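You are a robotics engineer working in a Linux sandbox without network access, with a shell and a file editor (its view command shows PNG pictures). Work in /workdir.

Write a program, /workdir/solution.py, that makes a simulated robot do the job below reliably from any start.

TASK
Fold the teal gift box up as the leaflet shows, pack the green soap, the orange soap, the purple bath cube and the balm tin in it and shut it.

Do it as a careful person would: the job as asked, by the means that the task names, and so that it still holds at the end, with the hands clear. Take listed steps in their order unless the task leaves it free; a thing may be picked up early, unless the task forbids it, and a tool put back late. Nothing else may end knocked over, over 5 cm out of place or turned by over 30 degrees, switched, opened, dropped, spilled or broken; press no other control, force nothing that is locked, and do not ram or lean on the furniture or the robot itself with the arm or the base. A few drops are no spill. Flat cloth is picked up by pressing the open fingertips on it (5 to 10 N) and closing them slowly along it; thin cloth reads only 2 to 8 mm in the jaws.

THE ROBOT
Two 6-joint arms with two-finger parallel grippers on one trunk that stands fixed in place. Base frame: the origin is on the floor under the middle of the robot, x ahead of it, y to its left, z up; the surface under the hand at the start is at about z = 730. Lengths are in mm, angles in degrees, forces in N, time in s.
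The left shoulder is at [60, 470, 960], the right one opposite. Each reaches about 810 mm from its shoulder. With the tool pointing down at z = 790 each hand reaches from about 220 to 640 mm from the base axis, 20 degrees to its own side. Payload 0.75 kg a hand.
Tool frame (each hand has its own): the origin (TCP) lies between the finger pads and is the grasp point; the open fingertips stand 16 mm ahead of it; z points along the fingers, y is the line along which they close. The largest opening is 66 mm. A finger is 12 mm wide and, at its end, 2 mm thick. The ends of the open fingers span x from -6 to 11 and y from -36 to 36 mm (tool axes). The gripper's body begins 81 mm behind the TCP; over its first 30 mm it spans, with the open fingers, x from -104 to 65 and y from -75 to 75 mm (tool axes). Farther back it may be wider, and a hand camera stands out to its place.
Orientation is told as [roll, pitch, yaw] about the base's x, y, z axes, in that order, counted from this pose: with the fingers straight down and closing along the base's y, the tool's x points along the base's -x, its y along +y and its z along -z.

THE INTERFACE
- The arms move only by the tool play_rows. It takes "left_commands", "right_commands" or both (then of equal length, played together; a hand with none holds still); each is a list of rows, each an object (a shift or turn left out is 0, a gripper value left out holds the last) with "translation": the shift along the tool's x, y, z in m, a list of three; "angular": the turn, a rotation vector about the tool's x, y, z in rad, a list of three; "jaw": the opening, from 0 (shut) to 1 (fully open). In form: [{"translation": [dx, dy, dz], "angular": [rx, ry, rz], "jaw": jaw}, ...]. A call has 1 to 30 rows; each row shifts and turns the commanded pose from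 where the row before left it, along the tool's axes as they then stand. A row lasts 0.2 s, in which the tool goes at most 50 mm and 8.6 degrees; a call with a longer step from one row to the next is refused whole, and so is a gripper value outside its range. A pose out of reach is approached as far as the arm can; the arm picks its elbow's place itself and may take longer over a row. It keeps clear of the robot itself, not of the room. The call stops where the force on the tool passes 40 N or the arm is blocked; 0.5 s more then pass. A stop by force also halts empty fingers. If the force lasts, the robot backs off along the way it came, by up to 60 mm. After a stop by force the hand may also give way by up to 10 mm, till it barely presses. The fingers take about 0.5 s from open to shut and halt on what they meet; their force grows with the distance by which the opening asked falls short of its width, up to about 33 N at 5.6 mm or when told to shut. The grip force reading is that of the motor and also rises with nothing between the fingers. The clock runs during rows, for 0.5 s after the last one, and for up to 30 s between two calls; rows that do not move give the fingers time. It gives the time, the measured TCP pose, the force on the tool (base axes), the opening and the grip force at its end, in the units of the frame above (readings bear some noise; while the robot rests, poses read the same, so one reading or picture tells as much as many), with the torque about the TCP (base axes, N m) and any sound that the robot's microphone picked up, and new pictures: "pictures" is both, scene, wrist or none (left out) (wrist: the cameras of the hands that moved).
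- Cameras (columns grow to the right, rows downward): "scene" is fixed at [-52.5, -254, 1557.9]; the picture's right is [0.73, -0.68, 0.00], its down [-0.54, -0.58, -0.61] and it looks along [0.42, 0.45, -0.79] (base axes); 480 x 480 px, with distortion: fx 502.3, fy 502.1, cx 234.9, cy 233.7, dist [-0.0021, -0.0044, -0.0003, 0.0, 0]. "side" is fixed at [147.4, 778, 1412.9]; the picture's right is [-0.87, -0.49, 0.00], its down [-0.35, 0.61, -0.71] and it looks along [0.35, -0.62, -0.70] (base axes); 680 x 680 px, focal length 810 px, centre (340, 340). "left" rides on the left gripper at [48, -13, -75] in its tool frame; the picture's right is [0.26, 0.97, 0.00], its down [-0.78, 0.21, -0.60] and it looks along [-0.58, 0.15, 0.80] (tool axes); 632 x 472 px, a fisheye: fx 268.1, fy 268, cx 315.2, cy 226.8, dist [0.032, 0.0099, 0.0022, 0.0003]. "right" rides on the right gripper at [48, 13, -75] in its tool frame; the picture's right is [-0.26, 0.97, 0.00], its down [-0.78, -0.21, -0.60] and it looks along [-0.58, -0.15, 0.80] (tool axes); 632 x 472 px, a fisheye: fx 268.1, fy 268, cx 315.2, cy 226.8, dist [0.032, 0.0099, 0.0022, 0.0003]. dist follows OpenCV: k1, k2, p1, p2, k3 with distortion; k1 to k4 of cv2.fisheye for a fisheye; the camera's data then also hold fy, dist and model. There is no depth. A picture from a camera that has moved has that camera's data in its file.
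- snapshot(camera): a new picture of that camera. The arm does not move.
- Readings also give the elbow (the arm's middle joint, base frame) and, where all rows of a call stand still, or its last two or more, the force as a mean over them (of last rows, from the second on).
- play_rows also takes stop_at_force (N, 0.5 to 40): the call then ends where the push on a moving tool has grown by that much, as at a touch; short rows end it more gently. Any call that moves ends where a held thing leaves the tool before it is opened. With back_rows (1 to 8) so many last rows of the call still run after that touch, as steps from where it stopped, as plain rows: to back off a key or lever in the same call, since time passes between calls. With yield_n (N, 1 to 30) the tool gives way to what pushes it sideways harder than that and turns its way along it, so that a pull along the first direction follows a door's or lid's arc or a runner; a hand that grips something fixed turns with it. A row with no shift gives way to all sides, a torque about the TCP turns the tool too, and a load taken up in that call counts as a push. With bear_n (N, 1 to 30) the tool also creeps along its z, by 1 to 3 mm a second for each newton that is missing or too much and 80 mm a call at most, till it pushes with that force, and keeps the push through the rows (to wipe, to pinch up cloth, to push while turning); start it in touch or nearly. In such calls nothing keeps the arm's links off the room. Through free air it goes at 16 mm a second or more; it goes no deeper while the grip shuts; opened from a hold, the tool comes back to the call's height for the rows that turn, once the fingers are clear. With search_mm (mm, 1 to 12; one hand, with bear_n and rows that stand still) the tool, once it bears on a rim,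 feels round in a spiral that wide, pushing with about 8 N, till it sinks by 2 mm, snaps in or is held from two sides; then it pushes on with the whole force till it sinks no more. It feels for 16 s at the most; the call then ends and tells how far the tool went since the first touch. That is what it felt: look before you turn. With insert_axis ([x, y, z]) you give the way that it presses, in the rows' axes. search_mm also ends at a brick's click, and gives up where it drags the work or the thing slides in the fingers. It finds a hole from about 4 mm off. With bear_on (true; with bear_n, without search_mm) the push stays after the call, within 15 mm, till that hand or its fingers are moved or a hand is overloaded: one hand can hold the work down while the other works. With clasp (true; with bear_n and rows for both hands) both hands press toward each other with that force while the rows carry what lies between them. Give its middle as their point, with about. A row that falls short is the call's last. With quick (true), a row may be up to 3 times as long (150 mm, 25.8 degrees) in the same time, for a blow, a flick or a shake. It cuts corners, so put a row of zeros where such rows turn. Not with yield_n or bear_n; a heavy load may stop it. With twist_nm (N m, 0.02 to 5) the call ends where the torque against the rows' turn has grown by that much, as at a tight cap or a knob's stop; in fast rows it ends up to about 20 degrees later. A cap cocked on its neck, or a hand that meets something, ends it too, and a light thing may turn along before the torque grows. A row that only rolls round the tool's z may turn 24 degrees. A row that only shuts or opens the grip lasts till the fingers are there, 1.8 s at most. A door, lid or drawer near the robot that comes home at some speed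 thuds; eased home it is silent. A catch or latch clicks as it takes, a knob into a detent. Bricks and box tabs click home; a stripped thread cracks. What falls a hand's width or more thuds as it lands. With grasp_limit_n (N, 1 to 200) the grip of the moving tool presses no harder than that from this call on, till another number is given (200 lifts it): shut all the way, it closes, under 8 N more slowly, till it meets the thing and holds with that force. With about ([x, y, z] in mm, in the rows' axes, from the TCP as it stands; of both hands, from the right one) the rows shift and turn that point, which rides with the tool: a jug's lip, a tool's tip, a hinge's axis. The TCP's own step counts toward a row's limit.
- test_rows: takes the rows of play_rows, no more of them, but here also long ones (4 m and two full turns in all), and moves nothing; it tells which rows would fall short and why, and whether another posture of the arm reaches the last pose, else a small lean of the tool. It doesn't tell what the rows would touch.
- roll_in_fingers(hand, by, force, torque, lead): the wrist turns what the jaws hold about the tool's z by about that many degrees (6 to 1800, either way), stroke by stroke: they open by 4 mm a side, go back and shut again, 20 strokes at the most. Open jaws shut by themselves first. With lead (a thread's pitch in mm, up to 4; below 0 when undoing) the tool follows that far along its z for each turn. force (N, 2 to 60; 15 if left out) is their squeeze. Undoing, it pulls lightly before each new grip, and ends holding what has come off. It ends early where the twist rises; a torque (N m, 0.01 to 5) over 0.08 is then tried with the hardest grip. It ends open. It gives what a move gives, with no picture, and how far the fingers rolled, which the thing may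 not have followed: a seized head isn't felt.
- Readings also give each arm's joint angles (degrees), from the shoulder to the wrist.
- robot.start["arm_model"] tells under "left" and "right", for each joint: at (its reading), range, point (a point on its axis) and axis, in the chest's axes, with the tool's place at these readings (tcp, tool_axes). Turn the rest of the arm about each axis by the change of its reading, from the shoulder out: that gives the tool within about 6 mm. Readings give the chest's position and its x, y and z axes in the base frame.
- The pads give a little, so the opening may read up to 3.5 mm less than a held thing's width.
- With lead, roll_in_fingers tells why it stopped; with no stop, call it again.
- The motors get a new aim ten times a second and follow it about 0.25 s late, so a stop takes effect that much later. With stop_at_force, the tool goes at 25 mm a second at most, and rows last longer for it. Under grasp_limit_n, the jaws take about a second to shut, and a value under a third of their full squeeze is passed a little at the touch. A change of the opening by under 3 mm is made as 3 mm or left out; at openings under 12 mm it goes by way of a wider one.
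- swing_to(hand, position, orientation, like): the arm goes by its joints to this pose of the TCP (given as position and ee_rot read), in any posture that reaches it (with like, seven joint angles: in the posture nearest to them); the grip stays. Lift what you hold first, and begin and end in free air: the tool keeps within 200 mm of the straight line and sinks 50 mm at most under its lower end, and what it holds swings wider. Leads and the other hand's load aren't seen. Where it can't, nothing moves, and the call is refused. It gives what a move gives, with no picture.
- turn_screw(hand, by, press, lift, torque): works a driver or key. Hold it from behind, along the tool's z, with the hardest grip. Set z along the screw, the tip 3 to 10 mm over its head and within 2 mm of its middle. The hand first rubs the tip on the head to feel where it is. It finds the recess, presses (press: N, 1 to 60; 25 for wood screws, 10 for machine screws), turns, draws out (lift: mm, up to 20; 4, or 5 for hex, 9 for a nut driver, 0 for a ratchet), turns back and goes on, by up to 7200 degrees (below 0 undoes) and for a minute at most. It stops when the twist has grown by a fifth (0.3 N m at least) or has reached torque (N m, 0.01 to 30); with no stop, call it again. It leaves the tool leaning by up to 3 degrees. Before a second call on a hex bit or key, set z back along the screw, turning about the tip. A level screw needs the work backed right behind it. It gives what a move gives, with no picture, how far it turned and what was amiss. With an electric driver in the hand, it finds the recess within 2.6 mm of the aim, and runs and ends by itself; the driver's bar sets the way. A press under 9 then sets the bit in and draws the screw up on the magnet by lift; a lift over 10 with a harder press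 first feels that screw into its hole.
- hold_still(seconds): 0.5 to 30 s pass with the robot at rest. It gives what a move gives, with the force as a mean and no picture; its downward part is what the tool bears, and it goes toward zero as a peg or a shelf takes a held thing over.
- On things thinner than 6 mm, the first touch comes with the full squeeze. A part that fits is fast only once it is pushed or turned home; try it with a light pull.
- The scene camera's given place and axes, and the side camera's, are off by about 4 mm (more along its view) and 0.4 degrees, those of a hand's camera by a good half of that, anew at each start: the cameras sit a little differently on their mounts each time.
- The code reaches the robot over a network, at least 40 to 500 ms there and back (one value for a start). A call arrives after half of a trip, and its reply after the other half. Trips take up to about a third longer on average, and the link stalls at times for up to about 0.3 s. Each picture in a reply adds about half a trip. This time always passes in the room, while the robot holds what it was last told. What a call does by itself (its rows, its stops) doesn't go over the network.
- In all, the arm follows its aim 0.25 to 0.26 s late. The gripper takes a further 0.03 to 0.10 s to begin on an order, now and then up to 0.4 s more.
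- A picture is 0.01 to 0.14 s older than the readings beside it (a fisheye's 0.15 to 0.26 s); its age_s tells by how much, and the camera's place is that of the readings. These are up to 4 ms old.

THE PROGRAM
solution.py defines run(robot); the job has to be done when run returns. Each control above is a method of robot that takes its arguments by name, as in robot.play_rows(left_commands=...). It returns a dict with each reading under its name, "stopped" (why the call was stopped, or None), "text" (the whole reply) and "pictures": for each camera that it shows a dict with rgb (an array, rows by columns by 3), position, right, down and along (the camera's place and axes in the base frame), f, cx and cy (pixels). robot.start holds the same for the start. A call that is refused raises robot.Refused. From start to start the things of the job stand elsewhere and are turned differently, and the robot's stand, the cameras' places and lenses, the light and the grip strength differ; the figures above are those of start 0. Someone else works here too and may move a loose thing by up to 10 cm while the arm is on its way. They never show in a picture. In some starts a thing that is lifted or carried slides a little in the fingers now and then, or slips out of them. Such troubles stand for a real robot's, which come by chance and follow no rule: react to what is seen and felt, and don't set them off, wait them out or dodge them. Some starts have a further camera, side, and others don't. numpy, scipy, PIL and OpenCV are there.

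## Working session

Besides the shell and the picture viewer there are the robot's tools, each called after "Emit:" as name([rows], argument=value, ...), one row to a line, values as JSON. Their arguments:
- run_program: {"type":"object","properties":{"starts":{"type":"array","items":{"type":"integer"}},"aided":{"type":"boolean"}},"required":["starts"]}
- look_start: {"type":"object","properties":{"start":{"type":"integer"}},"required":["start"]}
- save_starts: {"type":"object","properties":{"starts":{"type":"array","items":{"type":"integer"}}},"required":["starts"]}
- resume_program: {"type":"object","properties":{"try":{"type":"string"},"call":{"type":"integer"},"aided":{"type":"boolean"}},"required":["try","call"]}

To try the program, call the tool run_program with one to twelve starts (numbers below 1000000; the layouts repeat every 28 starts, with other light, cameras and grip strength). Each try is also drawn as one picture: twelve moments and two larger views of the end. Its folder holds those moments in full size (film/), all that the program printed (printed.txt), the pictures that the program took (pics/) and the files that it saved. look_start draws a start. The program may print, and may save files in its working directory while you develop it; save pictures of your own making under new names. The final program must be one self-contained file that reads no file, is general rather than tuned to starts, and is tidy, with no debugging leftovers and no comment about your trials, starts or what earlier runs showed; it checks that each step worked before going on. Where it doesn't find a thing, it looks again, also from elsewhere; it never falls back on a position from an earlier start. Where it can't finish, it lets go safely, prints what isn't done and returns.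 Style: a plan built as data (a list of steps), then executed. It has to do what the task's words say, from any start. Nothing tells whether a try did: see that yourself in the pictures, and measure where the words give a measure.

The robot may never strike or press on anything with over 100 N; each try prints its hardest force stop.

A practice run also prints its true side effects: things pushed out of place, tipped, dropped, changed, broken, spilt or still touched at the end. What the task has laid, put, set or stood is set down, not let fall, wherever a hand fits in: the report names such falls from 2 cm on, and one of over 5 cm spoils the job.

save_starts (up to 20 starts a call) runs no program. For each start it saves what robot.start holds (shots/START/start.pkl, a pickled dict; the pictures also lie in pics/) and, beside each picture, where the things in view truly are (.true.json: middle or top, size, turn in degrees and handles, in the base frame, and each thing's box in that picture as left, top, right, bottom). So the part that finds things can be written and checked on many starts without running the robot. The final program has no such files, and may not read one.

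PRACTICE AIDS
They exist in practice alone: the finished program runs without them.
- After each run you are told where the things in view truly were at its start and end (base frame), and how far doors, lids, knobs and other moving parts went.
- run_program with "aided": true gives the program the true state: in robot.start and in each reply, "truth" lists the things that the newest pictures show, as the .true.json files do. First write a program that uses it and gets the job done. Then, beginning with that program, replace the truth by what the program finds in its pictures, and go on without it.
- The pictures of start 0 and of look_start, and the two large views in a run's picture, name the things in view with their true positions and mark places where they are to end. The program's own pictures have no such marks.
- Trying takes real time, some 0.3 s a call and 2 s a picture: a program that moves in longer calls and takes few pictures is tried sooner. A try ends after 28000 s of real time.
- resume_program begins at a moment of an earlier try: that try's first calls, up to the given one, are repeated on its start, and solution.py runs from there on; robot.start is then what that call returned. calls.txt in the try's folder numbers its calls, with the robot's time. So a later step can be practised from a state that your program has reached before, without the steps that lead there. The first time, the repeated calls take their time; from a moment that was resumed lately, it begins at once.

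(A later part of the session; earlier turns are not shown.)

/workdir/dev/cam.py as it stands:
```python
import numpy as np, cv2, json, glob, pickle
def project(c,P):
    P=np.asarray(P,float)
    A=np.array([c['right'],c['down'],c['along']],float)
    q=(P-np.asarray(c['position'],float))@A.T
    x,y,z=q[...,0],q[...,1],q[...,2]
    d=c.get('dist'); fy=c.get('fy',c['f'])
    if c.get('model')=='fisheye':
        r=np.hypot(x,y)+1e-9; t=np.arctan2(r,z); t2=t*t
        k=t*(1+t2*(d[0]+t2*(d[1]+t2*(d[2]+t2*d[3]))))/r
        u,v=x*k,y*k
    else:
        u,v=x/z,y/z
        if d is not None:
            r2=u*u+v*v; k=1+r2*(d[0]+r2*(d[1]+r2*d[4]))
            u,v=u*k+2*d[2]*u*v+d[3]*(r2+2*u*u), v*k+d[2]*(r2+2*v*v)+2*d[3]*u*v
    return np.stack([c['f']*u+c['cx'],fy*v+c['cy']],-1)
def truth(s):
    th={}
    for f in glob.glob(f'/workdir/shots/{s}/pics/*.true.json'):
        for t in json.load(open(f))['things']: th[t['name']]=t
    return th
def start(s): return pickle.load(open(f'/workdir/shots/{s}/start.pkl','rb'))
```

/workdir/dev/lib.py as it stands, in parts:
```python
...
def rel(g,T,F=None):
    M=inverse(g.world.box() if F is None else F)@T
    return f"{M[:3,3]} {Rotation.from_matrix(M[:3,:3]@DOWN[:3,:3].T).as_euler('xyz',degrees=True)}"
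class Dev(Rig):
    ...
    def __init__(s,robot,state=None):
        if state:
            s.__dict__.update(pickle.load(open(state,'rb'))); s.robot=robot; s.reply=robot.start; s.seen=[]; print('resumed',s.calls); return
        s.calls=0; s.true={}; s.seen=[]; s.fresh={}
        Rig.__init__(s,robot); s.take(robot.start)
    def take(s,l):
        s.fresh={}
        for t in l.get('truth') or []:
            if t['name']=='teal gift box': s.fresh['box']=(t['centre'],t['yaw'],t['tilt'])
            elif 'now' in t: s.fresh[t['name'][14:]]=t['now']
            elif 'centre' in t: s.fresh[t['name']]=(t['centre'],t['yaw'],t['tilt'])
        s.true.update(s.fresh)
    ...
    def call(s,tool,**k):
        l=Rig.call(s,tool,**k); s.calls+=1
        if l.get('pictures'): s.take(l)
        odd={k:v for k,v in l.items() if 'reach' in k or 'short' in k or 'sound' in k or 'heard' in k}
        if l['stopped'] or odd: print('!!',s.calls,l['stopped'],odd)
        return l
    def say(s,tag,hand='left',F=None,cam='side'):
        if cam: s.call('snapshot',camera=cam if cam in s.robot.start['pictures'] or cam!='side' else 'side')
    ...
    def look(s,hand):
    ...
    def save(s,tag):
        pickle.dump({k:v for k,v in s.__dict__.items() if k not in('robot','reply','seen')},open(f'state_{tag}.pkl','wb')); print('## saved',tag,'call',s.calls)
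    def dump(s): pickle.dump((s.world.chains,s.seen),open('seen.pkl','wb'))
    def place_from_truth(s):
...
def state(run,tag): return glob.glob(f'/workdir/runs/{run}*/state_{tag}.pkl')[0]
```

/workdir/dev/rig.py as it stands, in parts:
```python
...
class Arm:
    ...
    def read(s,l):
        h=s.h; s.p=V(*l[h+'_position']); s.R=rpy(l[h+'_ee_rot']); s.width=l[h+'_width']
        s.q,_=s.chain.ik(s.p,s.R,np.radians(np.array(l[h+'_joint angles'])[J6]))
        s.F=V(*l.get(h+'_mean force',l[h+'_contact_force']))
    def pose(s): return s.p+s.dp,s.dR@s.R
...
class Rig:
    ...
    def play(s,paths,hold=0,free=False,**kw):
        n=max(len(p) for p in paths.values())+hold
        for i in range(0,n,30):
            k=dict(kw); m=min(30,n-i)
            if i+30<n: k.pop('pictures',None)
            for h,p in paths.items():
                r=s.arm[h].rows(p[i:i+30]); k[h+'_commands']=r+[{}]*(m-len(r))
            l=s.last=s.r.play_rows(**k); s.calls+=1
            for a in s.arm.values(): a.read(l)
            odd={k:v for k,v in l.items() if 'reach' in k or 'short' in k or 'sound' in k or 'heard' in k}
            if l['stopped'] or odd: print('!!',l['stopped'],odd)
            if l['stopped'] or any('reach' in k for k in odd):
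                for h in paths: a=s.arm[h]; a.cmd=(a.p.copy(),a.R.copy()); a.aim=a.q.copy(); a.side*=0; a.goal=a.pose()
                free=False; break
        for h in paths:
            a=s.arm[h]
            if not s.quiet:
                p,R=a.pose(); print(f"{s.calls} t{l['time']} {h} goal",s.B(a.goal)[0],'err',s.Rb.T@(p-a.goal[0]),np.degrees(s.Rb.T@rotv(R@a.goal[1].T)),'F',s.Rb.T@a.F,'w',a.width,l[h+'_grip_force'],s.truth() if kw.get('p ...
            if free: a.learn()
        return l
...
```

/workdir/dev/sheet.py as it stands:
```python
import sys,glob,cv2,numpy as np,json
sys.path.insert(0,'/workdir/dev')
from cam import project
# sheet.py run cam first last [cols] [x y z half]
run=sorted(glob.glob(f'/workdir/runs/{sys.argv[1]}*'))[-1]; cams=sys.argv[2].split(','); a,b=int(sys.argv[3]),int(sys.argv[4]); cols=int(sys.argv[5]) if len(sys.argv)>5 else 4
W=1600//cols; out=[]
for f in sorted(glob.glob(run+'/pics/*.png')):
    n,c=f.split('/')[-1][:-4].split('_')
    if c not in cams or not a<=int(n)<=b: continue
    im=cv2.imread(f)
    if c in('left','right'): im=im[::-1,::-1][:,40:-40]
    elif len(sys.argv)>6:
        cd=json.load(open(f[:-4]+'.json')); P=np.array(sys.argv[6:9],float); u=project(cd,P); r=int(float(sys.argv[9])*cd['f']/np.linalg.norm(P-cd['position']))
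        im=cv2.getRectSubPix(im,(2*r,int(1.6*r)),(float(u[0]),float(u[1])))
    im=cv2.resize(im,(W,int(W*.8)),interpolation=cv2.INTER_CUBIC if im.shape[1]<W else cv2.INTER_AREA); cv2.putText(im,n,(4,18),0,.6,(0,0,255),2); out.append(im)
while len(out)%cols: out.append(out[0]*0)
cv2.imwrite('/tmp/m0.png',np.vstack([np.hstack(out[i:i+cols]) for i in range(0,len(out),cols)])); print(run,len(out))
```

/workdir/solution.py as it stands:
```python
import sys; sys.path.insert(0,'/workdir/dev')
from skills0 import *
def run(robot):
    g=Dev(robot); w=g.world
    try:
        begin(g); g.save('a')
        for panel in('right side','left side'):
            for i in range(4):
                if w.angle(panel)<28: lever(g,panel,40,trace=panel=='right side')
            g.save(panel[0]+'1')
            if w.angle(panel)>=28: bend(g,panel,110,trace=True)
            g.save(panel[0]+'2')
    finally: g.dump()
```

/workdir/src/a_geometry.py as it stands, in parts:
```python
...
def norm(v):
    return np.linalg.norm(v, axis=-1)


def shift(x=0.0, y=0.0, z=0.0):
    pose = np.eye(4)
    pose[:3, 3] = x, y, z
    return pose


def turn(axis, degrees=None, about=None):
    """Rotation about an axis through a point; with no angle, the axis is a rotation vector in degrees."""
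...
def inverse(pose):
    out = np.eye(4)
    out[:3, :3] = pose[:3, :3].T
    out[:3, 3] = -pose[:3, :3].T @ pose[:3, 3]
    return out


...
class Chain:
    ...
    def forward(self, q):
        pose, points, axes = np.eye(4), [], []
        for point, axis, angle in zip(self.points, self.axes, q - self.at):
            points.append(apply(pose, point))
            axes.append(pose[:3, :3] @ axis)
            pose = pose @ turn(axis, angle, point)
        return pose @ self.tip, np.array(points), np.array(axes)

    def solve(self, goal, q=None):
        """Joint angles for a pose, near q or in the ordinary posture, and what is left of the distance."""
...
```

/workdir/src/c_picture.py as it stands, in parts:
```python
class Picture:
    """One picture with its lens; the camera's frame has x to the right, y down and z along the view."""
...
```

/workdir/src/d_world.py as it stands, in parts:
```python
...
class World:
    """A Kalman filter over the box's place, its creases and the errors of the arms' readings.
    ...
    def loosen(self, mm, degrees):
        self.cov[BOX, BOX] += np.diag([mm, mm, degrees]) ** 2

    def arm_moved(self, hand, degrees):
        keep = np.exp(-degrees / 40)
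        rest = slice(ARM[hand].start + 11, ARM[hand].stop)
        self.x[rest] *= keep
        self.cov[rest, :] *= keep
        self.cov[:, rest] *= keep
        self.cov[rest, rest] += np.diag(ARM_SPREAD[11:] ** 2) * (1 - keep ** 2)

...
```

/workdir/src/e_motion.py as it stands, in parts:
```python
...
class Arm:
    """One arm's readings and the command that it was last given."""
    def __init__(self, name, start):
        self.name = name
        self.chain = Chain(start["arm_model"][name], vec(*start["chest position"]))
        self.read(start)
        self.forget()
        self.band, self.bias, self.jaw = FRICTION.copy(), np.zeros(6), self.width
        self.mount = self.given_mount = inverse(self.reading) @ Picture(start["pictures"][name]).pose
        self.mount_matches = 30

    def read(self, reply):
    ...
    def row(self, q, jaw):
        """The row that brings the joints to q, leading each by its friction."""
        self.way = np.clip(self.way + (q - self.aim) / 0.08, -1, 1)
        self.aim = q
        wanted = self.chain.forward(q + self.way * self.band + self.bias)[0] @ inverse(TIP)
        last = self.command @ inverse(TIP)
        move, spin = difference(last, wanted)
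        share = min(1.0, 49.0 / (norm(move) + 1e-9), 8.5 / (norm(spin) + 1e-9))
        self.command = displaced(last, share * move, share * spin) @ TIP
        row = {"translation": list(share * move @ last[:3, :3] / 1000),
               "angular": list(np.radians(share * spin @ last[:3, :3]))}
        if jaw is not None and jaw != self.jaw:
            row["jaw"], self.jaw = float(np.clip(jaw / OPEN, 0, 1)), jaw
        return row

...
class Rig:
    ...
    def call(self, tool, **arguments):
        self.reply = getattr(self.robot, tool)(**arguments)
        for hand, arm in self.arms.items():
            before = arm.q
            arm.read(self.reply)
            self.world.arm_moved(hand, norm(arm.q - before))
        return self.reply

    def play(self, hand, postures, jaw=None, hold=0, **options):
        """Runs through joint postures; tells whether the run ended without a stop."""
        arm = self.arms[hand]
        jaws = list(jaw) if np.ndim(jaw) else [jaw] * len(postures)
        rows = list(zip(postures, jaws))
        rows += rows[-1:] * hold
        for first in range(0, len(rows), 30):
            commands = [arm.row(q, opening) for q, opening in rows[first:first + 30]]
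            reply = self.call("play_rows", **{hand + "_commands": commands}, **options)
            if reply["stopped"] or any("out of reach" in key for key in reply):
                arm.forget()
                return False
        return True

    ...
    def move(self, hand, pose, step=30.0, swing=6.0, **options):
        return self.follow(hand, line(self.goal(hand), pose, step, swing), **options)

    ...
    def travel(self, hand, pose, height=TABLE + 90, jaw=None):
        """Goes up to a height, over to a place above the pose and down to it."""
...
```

```bash
cd /workdir; python3 - <<'E'
import re
p='src/e_motion.py'; s=open(p).read()
s=s.replace('''        self.reply = getattr(self.robot, tool)(**arguments)
        for hand, arm in self.arms.items():
            before = arm.q
            arm.read(self.reply)
            self.world.arm_moved(hand, norm(arm.q - before))
        return self.reply
''','''        reply = getattr(self.robot, tool)(**arguments)
        if tool != "snapshot":
            self.reply = reply
            for hand, arm in self.arms.items():
                before = arm.q
                arm.read(reply)
                self.world.arm_moved(hand, norm(arm.q - before))
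        return reply
''')
open(p,'w').write(s)
E
cat > dev/mock.py <<'E'
"""kinematic stand-in for crash tests: python3 dev/mock.py START"""
import sys,os,runpy,json; sys.path.insert(0,'/workdir/dev')
import lib
from lib import *
from cam import start, truth
class Mock:
    class Refused(Exception): pass
    def __init__(s,n):
        s.start=start(n); s.start['truth']=list(truth(n).values()); s.t=0
        s.arm={h:Arm(h,s.start) for h in HANDS}; s.T={h:a.reading@inverse(TIP) for h,a in s.arm.items()}; s.q={h:a.q for h,a in s.arm.items()}; s.w={h:66. for h in HANDS}
    def reply(s):
        l={'stopped':None,'time':s.t,'text':'','pictures':{}}
        for h in HANDS:
            T=s.T[h]; q=np.zeros(7); q[JOINTS]=s.q[h]
            l.update({h+'_position':T[:3,3],h+'_ee_rot':Rotation.from_matrix(T[:3,:3]@DOWN[:3,:3]).as_euler('xyz',degrees=True),h+'_joint angles':q,h+'_width':s.w[h],h+'_grip_force':0,h+'_contact_force':[0,0,0]})
        return l
    def play_rows(s,**k):
        for h in HANDS:
            rows=k.get(h+'_commands') or []; assert len(rows)<=30
            for r in rows:
                t=np.array(r.get('translation',(0,0,0)))*1000; a=np.degrees(r.get('angular',(0,0,0))); assert norm(t)<=50 and norm(a)<=8.6
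                s.T[h]=s.T[h]@shift(*t)@turn(a); s.q[h],e=s.arm[h].chain.solve(s.T[h]@TIP,s.q[h]); s.t+=.2
                if 'jaw' in r: s.w[h]=r['jaw']*66
        s.t+=.6; return s.reply()
    def hold_still(s,seconds): return s.reply()
    def snapshot(s,camera): return {'pictures':{camera:s.start['pictures'][camera]}}
if __name__=='__main__':
    os.makedirs('/tmp/mock',exist_ok=True); os.chdir('/tmp/mock')
    lib.World.observe=lambda *a,**k:100
    if len(sys.argv)>2:
        d=pickle.load(open(sys.argv[2],'rb')); m=Mock(int(sys.argv[1]))
        for h,a in d['arms'].items(): m.T[h]=a.command@inverse(TIP); m.q[h]=a.q
        m.start={**m.start,**m.reply(),'pictures':m.start['pictures']}
    else: m=Mock(int(sys.argv[1]))
    runpy.run_path('/workdir/solution.py')['run'](m)
E
python3 dev/mock.py 19 2>&1 | cut -c1-150 | tail -32
```

```text
Traceback (most recent call last):
  File "/workdir/dev/mock.py", line 35, in <module>
    runpy.run_path('/workdir/solution.py')['run'](m)
    ~~~~~~~~~~~~~~~~~~~~~~~~~~~~~~~~~~~~~~~~~~~~~^^^
  File "/workdir/solution.py", line 6, in run
    begin(g); g.save('a')
    ~~~~~^^^
  File "/workdir/dev/skills0.py", line 66, in begin
    g.travel(L,w.box()@shift(*p)@turn(Z,yaw)@turn(X,t)@DOWN); g.look(L)
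                                                              ~~~~~~^^^
  File "/workdir/dev/lib.py", line 35, in look
    arm=s.arms[hand]; data=s.call('snapshot',camera=hand)['pictures'][hand]; pic=Picture(data); s.check_mount(hand,pic)
                           ~~~~~~^^^^^^^^^^^^^^^^^^^^^^^^
  File "/workdir/dev/lib.py", line 28, in call
    if l['stopped'] or odd: print('!!',s.calls,l['stopped'],odd)
       ~^^^^^^^^^^^
KeyError: 'stopped'
```

```bash
cd /workdir; sed -i "s/if l\['stopped'\] or odd/if l.get('stopped') or odd/" dev/lib.py; python3 dev/mock.py 19 2>&1 | cut -c1-150 | tail -12
```

```text
102 t88 rolled 40: [-1.3 16.7 15.4] [ -38.6   -0.3 -180. ] err[-1.3 -2.6  1.7] F[0. 0. 0.] w52.0 g0.0 |  box([380.0, 225.0, 731.0], -8.0, 0)
106 t91 released: [-2.  11.6 56.1] [-17.6  -0.5 180. ] err[-2.  -2.8  6.6] F[0. 0. 0.] w66.0 g0.0 |  box([380.0, 225.0, 731.0], -8.0, 0)
110 t94 left side above True flip1: [-0.7 25.6  4.5] [  1.4  -0.  180. ] err[-0.7 -0.4  0.2] F[0. 0. 0.] w66.0 g0.0 |  box([380.0, 225.0, 731.0], -8.0
112 t97 squeezed: [-2.8 23.2 -4.9] [  1.7  -0.3 180. ] err[-2.9 -2.8  1.1] F[0. 0. 0.] w52.0 g0.0 |  box([380.0, 225.0, 731.0], -8.0, 0)
114 t100 rolled 40: [-1.3 16.7 15.5] [ -38.6   -0.3 -180. ] err[-1.3 -2.7  1.7] F[0. 0. 0.] w52.0 g0.0 |  box([380.0, 225.0, 731.0], -8.0, 0)
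118 t102 released: [-2.  11.5 56.2] [-17.6  -0.5 180. ] err[-2.  -2.9  6.7] F[0. 0. 0.] w66.0 g0.0 |  box([380.0, 225.0, 731.0], -8.0, 0)
122 t106 left side above True flip1: [-0.7 25.5  4.5] [  1.4  -0.  180. ] err[-0.7 -0.5  0.2] F[0. 0. 0.] w66.0 g0.0 |  box([380.0, 225.0, 731.0], -8.
124 t108 squeezed: [-2.8 23.2 -4.9] [  1.7  -0.3 180. ] err[-2.8 -2.8  1.1] F[0. 0. 0.] w52.0 g0.0 |  box([380.0, 225.0, 731.0], -8.0, 0)
126 t111 rolled 40: [-1.3 16.6 15.5] [ -38.6   -0.4 -179.9] err[-1.3 -2.7  1.7] F[0. 0. 0.] w52.0 g0.0 |  box([380.0, 225.0, 731.0], -8.0, 0)
130 t114 released: [-2.  11.4 56.2] [-17.6  -0.6 180. ] err[-2.  -3.   6.7] F[0. 0. 0.] w66.0 g0.0 |  box([380.0, 225.0, 731.0], -8.0, 0)
## saved l1 call 130
## saved l2 call 130
```

Emit:
run_program(starts=[19], aided=true)

```text
start 19: the program ran to its end; ended at 165 s after 148 calls; force stops 0; side effects: none; picture: runs/013_start19/film.png
truly, at the start (base frame, mm): teal gift box middle [380.0, 225.0, 731.0], turned -8.0 degrees; green soap middle [463.0, -88.0, 747.0], turned -146.0 degrees; teal gift box inside top [380.0, 226.0, 732.0], turned -8.0 degrees; orange soap middle [346.0, -58.0, 747.0], turned -153.0 degrees; purple bath cube middle [388.0, -131.0, 747.0], turned -144.0 degrees; balm tin middle [421.0, -15.0, 747.0], turned -150.0 degrees; teal gift box front wall middle [368.0, 139.0, 731.0], turned to -0.0 degrees (shut 90.0, open 0.0); teal gift box wall top middle [364.0, 110.0, 731.0], turned to -0.0 degrees (shut 90.0, open 0.0); teal gift box inner wall middle [360.0, 81.0, 731.0], turned to 0.0 degrees (shut 90.0, open 0.0); teal gift box right front ear middle [485.0, 123.0, 731.0], turned to -0.0 degrees (shut 90.0, open 0.0); teal gift box right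 side middle [497.0, 209.0, 731.0], turned to -0.0 degrees (shut 90.0, open 0.0); teal gift box left front ear middle [251.0, 155.0, 731.0], turned to -0.0 degrees (shut 90.0, open 0.0); teal gift box left side middle [263.0, 241.0, 731.0], turned to -0.0 degrees (shut 90.0, open 0.0); teal gift box back wall middle [392.0, 311.0, 731.0], turned to -0.0 degrees (shut 90.0, open 0.0); bamboo soap board middle [404.0, -73.0, 734.0], turned -150.0 degrees; teal gift box right back ear middle [508.0, 294.0, 731.0], turned to 0.0 degrees (shut 90.0, open 0.0)
truly, at the end (base frame, mm): teal gift box middle [407.0, 218.0, 731.0], turned -6.0 degrees; green soap middle [463.0, -90.0, 747.0], turned -147.0 degrees; teal gift box inside top [407.0, 220.0, 732.0], turned -6.0 degrees; orange soap middle [347.0, -59.0, 747.0], turned -154.0 degrees; purple bath cube middle [388.0, -132.0, 747.0], turned -145.0 degrees; balm tin middle [422.0, -17.0, 747.0], turned -151.0 degrees; teal gift box left side middle [292.0, 230.0, 744.0], turned to 27.6 degrees (shut 90.0, open 0.0); teal gift box left front ear middle [284.0, 144.0, 743.0], turned to 0.0 degrees (shut 90.0, open 0.0); teal gift box left back ear middle [301.0, 315.0, 743.0], turned to 0.1 degrees (shut 90.0, open 0.0); teal gift box front wall middle [398.0, 132.0, 731.0], turned to 0.1 degrees (shut 90.0, open 0.0); teal gift box back wall middle [415.0, 305.0, 731.0], turned to 0.0 degrees (shut 90.0, open 0.0); teal gift box wall top middle [395.0, 103.0, 731.0], turned to -0.0 degrees (shut 90.0, open 0.0); teal gift box left lid wing middle [317.0, 401.0, 731.0], turned to 0.7 degrees (shut 90.0, open 0.0); teal gift box inner wall middle [392.0, 74.0, 731.0], turned to -0.0 degrees (shut 90.0, open 0.0);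 teal gift box lid middle [423.0, 387.0, 731.0], turned to -0.0 degrees (shut 90.0, open 0.0); teal gift box right side middle [524.0, 207.0, 733.0], turned to 3.3 degrees (shut 90.0, open 0.0)
truly, parts that move: teal gift box front wall turns from 90 (shut) to 0 (open) degrees: -0 at the start, -0 to 0.1 on the way, 0.1 at the end; teal gift box wall top turns from 90 (shut) to 0 (open) degrees: -0 at the start, -0 to -0 on the way, -0 at the end; teal gift box inner wall turns from 90 (shut) to 0 (open) degrees: 0 at the start, 0 to 0 on the way, -0 at the end; teal gift box right front ear turns from 90 (shut) to 0 (open) degrees: -0 at the start, -0 to 0.1 on the way, 0.1 at the end; teal gift box right side turns from 90 (shut) to 0 (open) degrees: -0 at the start, -0 to 11.9 on the way, 3.3 at the end; teal gift box left front ear turns from 90 (shut) to 0 (open) degrees: -0 at the start, -0 to 0.1 on the way, 0 at the end; teal gift box left side turns from 90 (shut) to 0 (open) degrees: -0 at the start, -0 to 60.3 on the way, 27.6 at the end; teal gift box back wall turns from 90 (shut) to 0 (open) degrees: -0 at the start, -0 to 0.1 on the way, 0 at the end
| rs=3 box([373.0, 227.0, 731.0], -10.0, 0)
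97 t101 squeezed: [-3.2 20.3  1. ] [   2.    -0.6 -179.4] err[-3.2 -5.7  7. ] F[ 7.  9. 24.] w58.5 g15.5 | rs=3 box([373.0, 227.0, 731.0], -10.0, 0)
99 t104 rolled 40: [-4.5 18.6 18.3] [ -39.8   -1.2 -179.7] err[-4.6 -0.5  4.8] F[ 2.  4. 14.] w50.0 g0.0 | rs=3 ls=1 llw=1 box([381.0, 223.0, 733.0], -9.0, 1)
103 t107 released: [-3.3 14.4 50.3] [-18.8  -1.  179.7] err[-3.3 -0.1  0.9] F[-4. -8. -5.] w65.9 g0.1 | rs=3 ls=9 llw=1 box([387.0, 224.0, 731.0], -8.0, 0)
110 t114 left side above False flip1: [ 0.8 26.2  5.3] [ -2.7   0.  179.9] err[ 0.8  0.2 -1.1] F[-4. -4. -1.] w65.9 g0.0 | rs=3 ls=9 llw=1 box([387.0, 224.0, 731.0], -8.0, 0)
112 t122 squeezed: [-2.2 22.   3.2] [  -1.6   -0.5 -179.6] err[-2.2 -4.   7. ] F[ 7.  6. 22.] w58.8 g15.3 | rs=3 ls=9 llw=1 box([387.0, 224.0, 731.0], -8.0, 0)
114 t125 rolled 40: [-2.7 16.4 20.1] [-42.6  -0.2 179.9] err[-2.8 -1.6  5.6] F[1. 2. 8.] w49.6 g0.1 | rs=3 ls=17 llw=1 box([391.0, 222.0, 731.0], -7.0, 0)
118 t128 released: [-0.9 14.2 60.6] [-22.6  -0.1 179.9] err[-0.8  0.5  0.8] F[-5. -8. -3.] w65.9 g0.1 | rs=3 ls=14 llw=1 box([393.0, 223.0, 731.0], -8.0, 0)
125 t134 left side above False flip1: [ 1.  26.6  5.5] [ -2.6   0.2 180. ] err[ 1.   1.1 -0.9] F[ 1.  0. -6.] w65.9 g0.0 | rs=3 ls=14 llw=1 box([393.0, 223.0, 731.0], -8.0, 0)
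127 t138 squeezed: [-4.1 20.2  3. ] [  -1.8   -0.9 -179.8] err[-4.1 -5.3  6.8] F[ 8. 10. 19.] w51.8 g8.3 | rs=3 ls=14 llw=1 box([393.0, 223.0, 731.0], -8.0, 0)
129 t141 rolled 40: [-4.3 15.3 19.9] [-42.6  -1.1 179.8] err[-4.4 -2.5  5.7] F[4. 7. 7.] w50.3 g0.0 | rs=3 ls=22 llw=1 box([397.0, 220.0, 731.0], -7.0, 0)
133 t144 released: [-4.1 10.  68.7] [-22.   -0.8 180. ] err[-4.2 -3.3  4.3] F[-5. -8. -4.] w65.9 g0.1 | rs=3 ls=20 llw=1 box([401.0, 221.0, 731.0], -6.0, 0)
140 t151 left side above False flip1: [-0.2 23.1  8. ] [  -2.1   -0.4 -180. ] err[-0.2 -1.4  1.6] F[-2. -2. -5.] w62.9 g0.0 | rs=3 ls=20 llw=1 box([401.0, 221.0, 731.0], -6.0, 0)
142 t158 squeezed: [-0.4 20.8  2.8] [  -2.2    0.1 -179.4] err[-0.4 -3.8  6.7] F[ 8.  8. 26.] w55.9 g15.0 | rs=3 ls=20 llw=1 box([401.0, 221.0, 731.0], -6.0, 0)
144 t162 rolled 40: [-1.3 13.8 18.9] [-42.8  -0.  179.8] err[-1.3 -3.1  5. ] F[ 6.  7. 13.] w47.7 g5.4 | rs=3 ls=60 llw=1 box([405.0, 219.0, 731.0], -6.0, 0)
148 t164 released: [-0.6 13.2 67.8] [-23.1   0.3 179.8] err[-0.6  0.8 -1.3] F[-5. -9. -4.] w65.9 g0.1 | rs=3 ls=28 llw=1 box([407.0, 218.0, 731.0], -6.0, 0)
## saved l1 call 148
## saved l2 call 148
```

```bash
cd /workdir; cut -c1-150 runs/013_start19/printed.txt | sed 's/box(.*//' | head -36; python3 dev/sheet.py 013 side 0 40 4 500 200 760 110
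```

```text
## saved a call 7
14 t21 right side above False flip0: [ 1.1 24.2  1. ] [-1.6  0.2 -0.3] err[ 1.1 -1.8 -3.3] F[2. 2. 0.] w65.9 g0.0 |  
16 t22 pressed: [ 1.1 27.6  1.4] [-1.1 -0.1 -0.2] err[1.1 1.6 7.4] F[-4. -9. 11.] w65.9 g0.0 |  
18 t24 squeezed: [ 1.5 30.   1.9] [-0.4 -0.3 -0.2] err[1.5 4.  7.9] F[-1. -3.  8.] w53.6 g4.1 | rs=1 
20 t26 rolled 10.0: [ 0.7 28.9  6.3] [ 9.2 -0.7  0.3] err[0.7 3.4 7. ] F[ 5. 12. -3.] w51.8 g0.1 | rs=1 
22 t27 rolled 20.0: [ 0.  27.6 10.9] [19.3 -0.5  0.1] err[0.  3.2 6.4] F[ 5. 10. -4.] w51.8 g0.1 | rs=1 
24 t29 rolled 40: [-1.4 20.5 19.1] [38.9 -0.6  0.4] err[-1.4  1.2  5.3] F[ 4.  8. -6.] w51.8 g0.0 | rs=1 
28 t32 released: [-2.9 16.2 51.7] [19.2 -0.1 -0.3] err[-2.9  1.9  2.2] F[-3. -5. -4.] w65.9 g0.1 | rs=1 
35 t39 right side above False flip0: [ 0.1 27.6  7. ] [-1.  -0.2  0.2] err[0.1 1.7 2.7] F[ -6. -12.   2.] w65.9 g0.1 | rs=1 
37 t40 pressed: [ 1.4 28.9  1. ] [-0.9 -0.2  0.2] err[1.4 3.  7. ] F[ -7. -14.  12.] w65.9 g0.6 | rs=1 
39 t44 squeezed: [ 2.5 30.8  1.1] [-0.4 -0.1 -0.1] err[2.5 4.9 7.1] F[-5. -9. 12.] w54.8 g6.2 | rs=2 
41 t45 rolled 10.0: [ 2.6 30.4  6.2] [ 9.6 -0.2 -0. ] err[2.6 4.7 6.8] F[ 4. 12.  1.] w53.6 g4.0 | rs=12 
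43 t47 rolled 20.0: [ 2.7 28.  10.6] [19.4 -0.  -0.5] err[2.7 3.6 6.1] F[ 4. 11. -1.] w51.4 g0.0 | rs=3 
45 t49 rolled 40: [ 3.5 21.5 18.7] [39.  -0.6 -0. ] err[3.5 2.1 4.9] F[ 3.  6. -3.] w51.8 g0.2 | rs=3 
49 t52 released: [ 1.4 14.  49.1] [19.   0.5 -0.4] err[ 1.3 -0.4 -1.4] F[-2. -3. -4.] w65.9 g0.1 | rs=3 
56 t58 right side above False flip0: [ 0.1 24.8  4.6] [2.2 0.1 0.1] err[ 0.1 -1.1 -1.9] F[-2. -7. -0.] w65.9 g0.0 | rs=3 
58 t60 pressed: [ 1.  29.5  3.1] [ 2.8 -0.2  0.1] err[1.  3.6 6.9] F[ -6. -12.   8.] w65.9 g0.4 | rs=3 
60 t62 squeezed: [ 1.2 29.9  2.8] [ 2.8 -0.3  0.1] err[1.2 3.9 6.6] F[ -3. -10.   7.] w52.5 g0.2 | rs=3 
62 t63 rolled 10.0: [ 1.8 29.1  7.8] [13.1 -0.2 -0.3] err[1.7 3.9 6.3] F[ 4. 11. -2.] w52.2 g0.0 | rs=3 
64 t65 rolled 20.0: [ 1.2 27.1 12.2] [22.5 -0.2 -0. ] err[1.2 3.5 5.7] F[ 5. 11. -4.] w52.2 g0.1 | rs=3 
66 t67 rolled 40: [ 2.3 21.  21.1] [43.2 -0.4  0.3] err[2.3 3.1 5.7] F[1. 3. 3.] w52.5 g0.0 | rs=3 
70 t70 released: [-0.  15.1 57.9] [22.8  0.1 -0.1] err[-0.   1.7  3.7] F[-0. -1. -6.] w65.9 g0.1 | rs=3 
76 t76 right side above True flip0: [ 0.6 26.   6.8] [ 2.2 -0.1  0.1] err[0.6 0.  0.4] F[ -5. -12.   3.] w65.9 g0.0 | rs=3 
78 t77 pressed: [ 0.7 28.6  2.5] [ 2.7 -0.1  0.2] err[0.7 2.6 6.3] F[ -5. -10.  11.] w65.9 g0.1 | rs=3 
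80 t80 squeezed: [ 1.7 29.5  2.1] [ 2.9 -0.2  0. ] err[1.7 3.5 5.9] F[ -6. -13.   9.] w53.3 g2.2 | rs=3 
82 t81 rolled 10.0: [ 1.3 28.6  7.1] [12.9 -0.2  0.2] err[1.3 3.1 5.4] F[ 5. 11. -2.] w52.2 g0.0 | rs=3 
84 t82 rolled 20.0: [ 1.1 27.  12. ] [22.7 -0.3  0.1] err[1.1 3.1 5.4] F[ 3. 10. -2.] w52.2 g0.2 | rs=3 
86 t84 rolled 40: [ 0.8 20.9 20.1] [42.7 -0.2  0.5] err[0.8 2.8 4.6] F[0. 1. 6.] w52.2 g0.0 | rs=3 
90 t87 released: [ 0.1 13.9 54.8] [22.8  0.2 -0.2] err[0.1 0.3 0.5] F[-1. -1. -6.] w65.9 g0.1 | rs=3 
## saved r1 call 90
## saved r2 call 90
95 t93 left side above True flip1: [ 0.4 26.7  3.9] [  1.2   0.1 179.7] err[ 0.4  0.7 -0.3] F[-0.  1. -5.] w65.9 g0.2 | rs=3 
97 t101 squeezed: [-3.2 20.3  1. ] [   2.    -0.6 -179.4] err[-3.2 -5.7  7. ] F[ 7.  9. 24.] w58.5 g15.5 | rs=3 
99 t104 rolled 40: [-4.5 18.6 18.3] [ -39.8   -1.2 -179.7] err[-4.6 -0.5  4.8] F[ 2.  4. 14.] w50.0 g0.0 | rs=3 ls=1 llw=1 
103 t107 released: [-3.3 14.4 50.3] [-18.8  -1.  179.7] err[-3.3 -0.1  0.9] F[-4. -8. -5.] w65.9 g0.1 | rs=3 ls=9 llw=1 
110 t114 left side above False flip1: [ 0.8 26.2  5.3] [ -2.7   0.  179.9] err[ 0.8  0.2 -1.1] F[-4. -4. -1.] w65.9 g0.0 | rs=3 ls=9 llw=1 
/workdir/runs/013_start19 8
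```

```bash
cd /workdir; python3 - <<'E'
p='dev/lib.py'; s=open(p).read()
s=s.replace("        if l.get('pictures'): s.take(l)\n","""        if l.get('pictures'): s.take(l)
        if tool!='snapshot':
            for h,a in s.arms.items():
                if h+'_commands' in k or tool=='hold_still': s.log.append(dict(call=s.calls,hand=h,q=a.q.copy(),aim=a.aim.copy(),cmd=a.chain.solve(a.command,a.q)[0],way=a.way.copy(),F=a.force,M=vec(*l.get(h+'_torque',(0,0,0))),mean=l.get(h+'_mean force'),tag=getattr(s,'tag','')))
""")
s=s.replace("s.seen=[]; print","s.seen=[]; s.log=[]; print").replace("s.seen=[]; s.fresh","s.seen=[]; s.log=[]; s.fresh").replace("'reply','seen')","'reply','seen','log')")
s=s.replace("open('seen.pkl','wb'))","open('seen.pkl','wb')); pickle.dump((s.world.chains,s.log),open('log.pkl','wb'))")
open(p,'w').write(s)
E
cat > solution.py <<'E'
import sys; sys.path.insert(0,'/workdir/dev')
from skills0 import *
def run(robot):
    g=Dev(robot,state('013','a')); w=g.world; a=g.arms[L]
    try:
        # raw steps of each joint, no compensation
        g.travel(L,shift(400,230,860)@turn(Z,-60)@DOWN); a.band*=0; a.bias*=0; q0=a.aim.copy()
        for j in range(6):
            g.tag=f'j{j}'
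            for d in(2,2.3,2.6,2.3,2.0,1.6,1.2,.8,.4,0,-.4,-.7,-1,-1.3,0):
                q=q0.copy(); q[j]+=d; g.play(L,[q])
        a.band=FRICTION.copy()
        for p in((0,0),(60,-130),(-50,150)):
            g.travel(L,w.box()@shift(*p,15)@turn(Z,-60)@DOWN); g.look(L); g.tag='press'
            for z in(5,2,-1,-4,-7,-10,-13,-10,-7,-4,-1,2,5):
                g.move(L,w.box()@shift(*p,z)@turn(Z,-60)@DOWN)
                if z in(-13,-4):
                    x,c=w.x.copy(),w.cov.copy(); b=rel(g,g.tip(L)); w.loosen(3,1); w.arm_moved(L,100); g.look(L); print(z,b,rel(g,g.tip(L)),a.force); w.x,w.cov=x,c
            w.loosen(5,1)
    finally: g.dump()
E
python3 dev/mock.py 19 runs/013_start19/state_a.pkl 2>&1 | cut -c1-150 | tail -3
```

```text
    d=pickle.load(open(sys.argv[2],'rb')); m=Mock(int(sys.argv[1]))
                  ~~~~^^^^^^^^^^^^^^^^^^
FileNotFoundError: [Errno 2] No such file or directory: 'runs/013_start19/state_a.pkl'
```

Emit:
resume_program(try="013_start19", call=7, aided=true)

```text
start 19: the program ran to its end; ended at 140 s after 145 calls; force stops 5, the hardest at 50 N; side effects: none; picture: runs/014_start19/film.png
truly, at the start (base frame, mm): teal gift box middle [380.0, 225.0, 731.0], turned -8.0 degrees; green soap middle [463.0, -88.0, 747.0], turned -146.0 degrees; teal gift box inside top [380.0, 226.0, 732.0], turned -8.0 degrees; orange soap middle [346.0, -58.0, 747.0], turned -153.0 degrees; purple bath cube middle [388.0, -131.0, 747.0], turned -144.0 degrees; balm tin middle [421.0, -15.0, 747.0], turned -150.0 degrees; teal gift box front wall middle [368.0, 139.0, 731.0], turned to -0.0 degrees (shut 90.0, open 0.0); teal gift box wall top middle [364.0, 110.0, 731.0], turned to -0.0 degrees (shut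 90.0, open 0.0); teal gift box inner wall middle [360.0, 81.0, 731.0], turned to 0.0 degrees (shut 90.0, open 0.0); teal gift box right front ear middle [485.0, 123.0, 731.0], turned to -0.0 degrees (shut 90.0, open 0.0); teal gift box right side middle [497.0, 209.0, 731.0], turned to -0.0 degrees (shut 90.0, open 0.0); teal gift box left front ear middle [251.0, 155.0, 731.0], turned to -0.0 degrees (shut 90.0, open 0.0); teal gift box left side middle [263.0, 241.0, 731.0], turned to -0.0 degrees (shut 90.0, open 0.0); teal gift box back wall middle [392.0, 311.0, 731.0], turned to -0.0 degrees (shut 90.0, open 0.0); bamboo soap board middle [404.0, -73.0, 734.0], turned -150.0 degrees; teal gift box right back ear middle [508.0, 294.0, 731.0], turned to 0.0 degrees (shut 90.0, open 0.0)
truly, at the end (base frame, mm): teal gift box middle [384.0, 228.0, 731.0], turned -8.0 degrees; green soap middle [463.0, -90.0, 747.0], turned -147.0 degrees; teal gift box inside top [384.0, 229.0, 732.0], turned -8.0 degrees; orange soap middle [346.0, -59.0, 747.0], turned -154.0 degrees; purple bath cube middle [388.0, -132.0, 747.0], turned -145.0 degrees; balm tin middle [421.0, -17.0, 747.0], turned -151.0 degrees; teal gift box lid middle [408.0, 396.0, 731.0], turned to 0.0 degrees (shut 90.0, open 0.0); teal gift box left lid wing middle [302.0, 414.0, 731.0], turned to 0.6 degrees (shut 90.0, open 0.0); teal gift box back wall middle [396.0, 313.0, 731.0], turned to -0.1 degrees (shut 90.0, open 0.0); teal gift box left back ear middle [279.0, 329.0, 731.0], turned to 0.0 degrees (shut 90.0, open 0.0); teal gift box lid flap middle [419.0, 474.0, 731.0], turned to 0.0 degrees (shut 90.0, open 0.0); teal gift box right lid wing middle [515.0, 384.0, 731.0], turned to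 0.0 degrees (shut 90.0, open 0.0); teal gift box left side middle [267.0, 244.0, 731.0], turned to 0.1 degrees (shut 90.0, open 0.0); teal gift box right back ear middle [512.0, 296.0, 731.0], turned to 0.0 degrees (shut 90.0, open 0.0); teal gift box right side middle [501.0, 211.0, 731.0], turned to 0.0 degrees (shut 90.0, open 0.0); teal gift box front wall middle [371.0, 142.0, 731.0], turned to 0.0 degrees (shut 90.0, open 0.0)
truly, parts that move: teal gift box front wall turns from 90 (shut) to 0 (open) degrees: -0 at the start, -0 to -0 on the way, 0 at the end; teal gift box wall top turns from 90 (shut) to 0 (open) degrees: -0 at the start, -0.1 to -0 on the way, -0 at the end; teal gift box inner wall turns from 90 (shut) to 0 (open) degrees: 0 at the start, 0 to 0.1 on the way, 0 at the end; teal gift box right front ear turns from 90 (shut) to 0 (open) degrees: -0 at the start, -0 to -0 on the way, -0 at the end; teal gift box right side turns from 90 (shut) to 0 (open) degrees: -0 at the start, -0 to -0 on the way, 0 at the end; teal gift box left front ear turns from 90 (shut) to 0 (open) degrees: -0 at the start, -0 to -0 on the way, 0 at the end; teal gift box left side turns from 90 (shut) to 0 (open) degrees: -0 at the start, -0 to 0.1 on the way, 0.1 at the end; teal gift box back wall turns from 90 (shut) to 0 (open) degrees: -0 at the start, -0.1 to -0 on the way, -0.1 at the end
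resumed 7
-4 [-0.1 -1.9  3.1] [  0.2   0.1 -60.5] [-1.4 -1.8  1.1] [  0.2   0.2 -60.3] [-10.6  10.   24. ]
!! 108 stopped in row 1 (left hand): the force on the tool passed its limit at 40 N (the readings are from after the stop); the commanded pose is now the measured one {}
-13 [ 3.6 -4.8  2.8] [  0.2  -0.6 -61. ] [-1.1 -2.6  1.1] [  0.2  -0.5 -60.7] [ 0.7 -1.5  1.4]
-4 [ 2.8 -3.   3. ] [  0.2  -1.  -59.8] [-1.3 -1.7  1.1] [  0.2  -0.8 -59.5] [ 5.2 -6.7  1. ]
-4 [  63.6 -129.     1.7] [  0.3  -0.4 -60.1] [  62.2 -128.     1.5] [  0.3  -0.4 -60.2] [-10.5  11.6  12. ]
-13 [  65.7 -130.3    1.9] [  0.5  -0.9 -60.3] [  62.4 -128.1    1.5] [  0.5  -0.9 -60.3] [-11.1  13.4  20.9]
-4 [  64.9 -130.2    1.9] [  0.5  -0.7 -60.1] [  62.2 -128.1    1.6] [  0.5  -0.7 -60. ] [ 11.6 -12.1   0.7]
-4 [-48.  148.6   2.6] [  0.1  -0.7 -59.5] [-50.1 148.3   1.3] [  0.1  -0.6 -59.6] [-12.8   3.3  28. ]
!! 142 stopped in row 1 (left hand): the force on the tool passed its limit at 40 N (the readings are from after the stop); the commanded pose is now the measured one {}
!! 143 stopped in row 1 (left hand): the force on the tool passed its limit at 44 N (the readings are from after the stop); the commanded pose is now the measured one {}
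!! 144 stopped in row 1 (left hand): the force on the tool passed its limit at 50 N (the readings are from after the stop); the commanded pose is now the measured one {}
-13 [-46.4 148.5   3.2] [  0.7  -0.4 -60.2] [-49.2 148.3   1.5] [  0.6  -0.3 -60.3] [1.3 0.2 5.4]
!! 146 stopped in row 1 (left hand): the force on the tool passed its limit at 40 N (the readings are from after the stop); the commanded pose is now the measured one {}
-4 [-46.5 148.7   3.1] [  0.5  -0.8 -59.9] [-49.3 148.5   1.3] [  0.4  -0.7 -60. ] [ 4.4 -3.8  4.3]
```

```bash
cd /workdir/dev; sed -i "s|os.makedirs('/tmp/mock',exist_ok=True); os.chdir('/tmp/mock')|sys.argv[2:]=[os.path.abspath(x) for x in sys.argv[2:]]; os.makedirs('/tmp/mock',exist_ok=True); os.chdir('/tmp/mock')|" mock.py; python3 - <<'E'
from lib import *
ch,log=pickle.load(open('../runs/014_start19/log.pkl','rb')); c=ch['left']
np.set_printoptions(precision=2)
D=[];T=[]
for l in log:
    tip,pts,ax=c.forward(l['q']); tcp=(tip@inverse(TIP))[:3,3]
    l['tau']=np.cross(ax,(tcp-pts)/1000)@l['F']+ax@l['M']; l['d']=l['cmd']-l['q']; l['z']=tip[2,3]
for j in range(6):
    ls=[l for l in log if l['tag']==f'j{j}']; q0=ls[-1]['aim'][j]
    print(j,'q',np.array([l['q'][j]-q0 for l in ls])); print('  lag',np.array([l['d'][j] for l in ls])); print('  tau',np.array([l['tau'][j] for l in ls]))
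for j in range(6):
    d=np.array([l['d'][j] for l in log]); t=np.array([l['tau'][j] for l in log]); k=np.polyfit(d,t,1); print(j,k,np.std(t-np.polyval(k,d)).round(2),t.std().round(2))
for l in [l for l in log if l['tag']=='press'][14:28]: print(l['z'].round(1),l['q'],l['d'],l['tau'],l['F'])
E
```

```text
0 q [ 2.06  2.17  2.62  2.61  2.3   1.87  1.48  1.1   0.8   0.33 -0.22 -0.31 -0.85 -1.04 -0.09]
  lag [-0.06  0.13 -0.02 -0.31 -0.3  -0.27 -0.28 -0.3  -0.4  -0.33 -0.18 -0.39 -0.15 -0.26  0.09]
  tau [-0.25 -0.02 -0.14 -0.33  0.25  0.74  0.53  0.3   0.04  0.31  0.41  0.49  0.24  0.35  0.11]
1 q [ 1.27  1.76  1.86  1.88  1.86  1.9   1.85  1.85  1.85  1.27  0.88  0.82  0.28 -0.15 -0.16]
  lag [ 0.73  0.54  0.74  0.42  0.14 -0.3  -0.66 -1.05 -1.45 -1.27 -1.28 -1.52 -1.28 -1.15  0.16]
  tau [-1.11  0.18 -0.86  0.14 -0.54  0.89  0.79  0.19  1.1   1.18  0.1   1.82  0.75  0.21 -0.67]
2 q [ 1.62  1.93  2.21  2.37  2.    1.95  1.63  1.19  0.72  0.5  -0.13 -0.23 -0.58 -0.75 -0.1 ]
  lag [ 0.38  0.38  0.39 -0.07 -0.   -0.34 -0.42 -0.39 -0.32 -0.5  -0.27 -0.47 -0.42 -0.54  0.1 ]
  tau [-2.49 -2.14 -2.08  1.51  3.29  2.27  3.18  2.75  3.14  2.39  3.3   0.94  3.12  3.07 -1.99]
3 q [ 1.91  2.06  2.57  2.57  2.16  2.11  1.6   1.09  0.68  0.32 -0.24 -0.24 -0.75 -1.16 -0.14]
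  lag [ 0.09  0.24  0.03 -0.27 -0.16 -0.51 -0.4  -0.29 -0.28 -0.32 -0.16 -0.46 -0.25 -0.14  0.14]
  tau [-0.05 -0.03 -0.24  0.07  0.23  0.05  0.01  0.16  0.14  0.12 -0.06  0.2   0.05  0.09 -0.08]
4 q [ 1.85  1.85  1.98  2.05  2.07  1.52  1.53  1.03  0.73  0.2  -0.36 -0.34 -0.88 -0.88 -0.16]
  lag [ 0.15  0.45  0.62  0.25 -0.07  0.08 -0.33 -0.23 -0.32 -0.2  -0.04 -0.36 -0.12 -0.42  0.16]
  tau [ 0.52 -0.78 -0.3   0.4   0.38 -0.37  1.2   0.59  0.9   0.75  0.03  1.07 -0.07  1.3   0.45]
5 q [6.81 6.8  7.4  7.41 7.22 6.52 6.52 6.16 5.88 5.18 5.19 4.44 4.45 4.25 4.65 0.12]
  lag [-0.05  0.25 -0.05 -0.36 -0.46 -0.17 -0.57 -0.61 -0.72 -0.42 -0.83 -0.38 -0.69 -0.8   0.11 -0.28]
  tau [ 0.03  0.02  0.02  0.    0.06  0.07  0.06  0.03  0.07  0.03  0.05  0.06  0.09  0.09  0.04 -0.06]
0 [-0.47 -0.01] 0.35 0.36
1 [-1.42 -0.48] 1.59 2.1
2 [-4.79  0.14] 1.55 2.04
3 [-0.09  0.03] 0.14 0.14
4 [-1.35  0.02] 1.3 1.48
5 [-0.06  0.  ] 0.07 0.07
730.8 [ 47.38  52.27  67.85  -4.21  60.54 -22.12] [ 0.04  0.64 -0.68  0.13  0.04 -0.12] [-0.29  1.12  3.99  0.12  2.97  0.06] [-9.   9.9  3.8]
729.4 [ 47.33  52.49  67.69  -4.17  60.39 -22.18] [ 0.09  0.76 -0.54  0.1  -0.12 -0.07] [ 0.79  0.39  3.85  0.47  3.15 -0.  ] [-11.    9.2   5.6]
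729.4 [ 47.35  52.54  67.6   -4.23  60.3  -22.23] [ 0.07  1.05 -0.48  0.16 -0.34 -0.01] [ 0.2  -0.9   3.22  0.24  3.2  -0.06] [-10.    9.9   8.1]
729.3 [ 47.36  52.55  67.6   -4.25  60.07 -22.21] [ 0.06  1.38 -0.51  0.17 -0.41 -0.04] [-0.24 -2.53  2.87  0.17  3.63 -0.06] [-10.5  11.6  12. ]
729.3 [ 47.31  52.58  67.52  -4.16  59.92 -22.39] [ 0.11  1.69 -0.48  0.08 -0.56  0.15] [-0.02 -3.88  2.48  0.26  3.92 -0.1 ] [-11.3  11.9  15.1]
729.5 [ 47.31  52.57  67.5   -4.18  59.72 -22.47] [ 0.11  2.05 -0.51  0.1  -0.65  0.23] [-0.11 -5.2   1.84  0.26  3.94 -0.12] [-11.1  12.   17.6]
729.5 [ 47.32  52.59  67.46  -4.24  59.61 -22.42] [ 0.09  2.37 -0.53  0.16 -0.84  0.18] [-0.61 -6.61  1.47  0.19  4.28 -0.15] [-11.1  13.4  20.9]
729.2 [ 47.41  52.75  67.21  -4.35  59.67 -22.18] [ 0.    0.06  0.12  0.27  0.01 -0.06] [ 0.33 -2.58 -1.33  0.26 -0.14 -0.06] [-0.3 -0.4  4.6]
729.3 [ 47.42  52.7   67.29  -4.35  59.65 -22.07] [-0.   -0.24  0.41  0.28  0.33 -0.18] [ 0.38 -1.7  -1.92  0.11 -1.05  0.02] [ 2.2 -3.3  1.1]
729.5 [ 47.4   52.62  67.41  -4.33  59.83 -22.11] [ 0.03 -0.5   0.6   0.27  0.45 -0.14] [-0.02 -3.98 -6.05 -0.01 -3.36  0.05] [ 11.6 -12.1   0.7]
729.3 [ 47.4   52.43  67.83  -4.21  59.86 -22.16] [ 0.03 -0.66  0.28  0.15  0.72 -0.09] [ 0.55 -3.41 -5.63  0.14 -3.39  0.04] [ 10.  -11.9  -0.4]
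729.5 [ 47.42  52.34  67.97  -4.28  60.22 -22.14] [ 0.02 -0.9   0.16  0.23  0.68 -0.12] [ 0.17 -1.67 -4.37  0.01 -3.07  0.02] [  9.3 -10.1  -3. ]
729.5 [ 47.4   52.36  67.97  -4.24  60.65 -22.19] [ 0.04 -1.25  0.18  0.2   0.56 -0.06] [ 0.26 -0.34 -3.04 -0.02 -2.53 -0.01] [ 7.3 -8.2 -4.4]
744.2 [ 18.67  20.67 129.39  -3.75  30.52 -50.74] [-0.07  0.8   0.34 -0.82 -0.23  0.56] [-0.38 -1.7  -1.75 -0.09 -0.32  0.05] [3.1 0.1 4.4]
```

```bash
cd /workdir; cat > solution.py <<'E'
import sys; sys.path.insert(0,'/workdir/dev')
from skills0 import *
def run(robot):
    g=Dev(robot,state('013','a')); w=g.world; a=g.arms[L]
    try:
        # timing of the coming to rest
        T=shift(330,540,800)@turn(Z,-60)@DOWN
        g.travel(L,T); p=a.reading[:3,3].copy()
        for i in range(3):
            d=g.call('snapshot',camera=L)['pictures'][L]; print('pic',(Picture(d).pose@inverse(a.given_mount))[:3,3]-p,d.get('age_s'),d['right'])
        g.call('hold_still',seconds=.5); print(a.reading[:3,3]-p)
        T=shift(-40,60,0)@T
        g.move(L,shift(z=-66)@T,hold=2); q0=a.aim.copy()
        tip,pts,ax=a.chain.forward(q0); K=vec(.75,4.6,3.96,.5,1.5,.5)
        dq=np.cross(ax,(tip[:3,3]-pts)/1000)@vec(0,0,-22)/K; print(dq)
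        g.move(L,shift(z=-70)@T,hold=2); q0=a.aim+dq; a.band*=0; a.bias*=0
        g.play(L,[q0],hold=2); print(a.force,a.reading[:3,3])
        for j,m in((0,1.5),(3,3),(4,2),(5,4)):
            g.tag=f'j{j}'
            for d in(0,.33,.66,1,.5,0,-.33,-.66,-1,-.5,0):
                q=q0.copy(); q[j]+=d*m; g.play(L,[q],hold=2)
    finally: g.dump()
E
python3 dev/mock.py 19 runs/013_start19/state_a.pkl 2>&1 | cut -c1-150 | tail -3
```

```text
[0. 0. 0.]
[ 0.   1.3  0.6  0.2 -0.  -0. ]
[0. 0. 0.] [277.1 598.  723.2]
```

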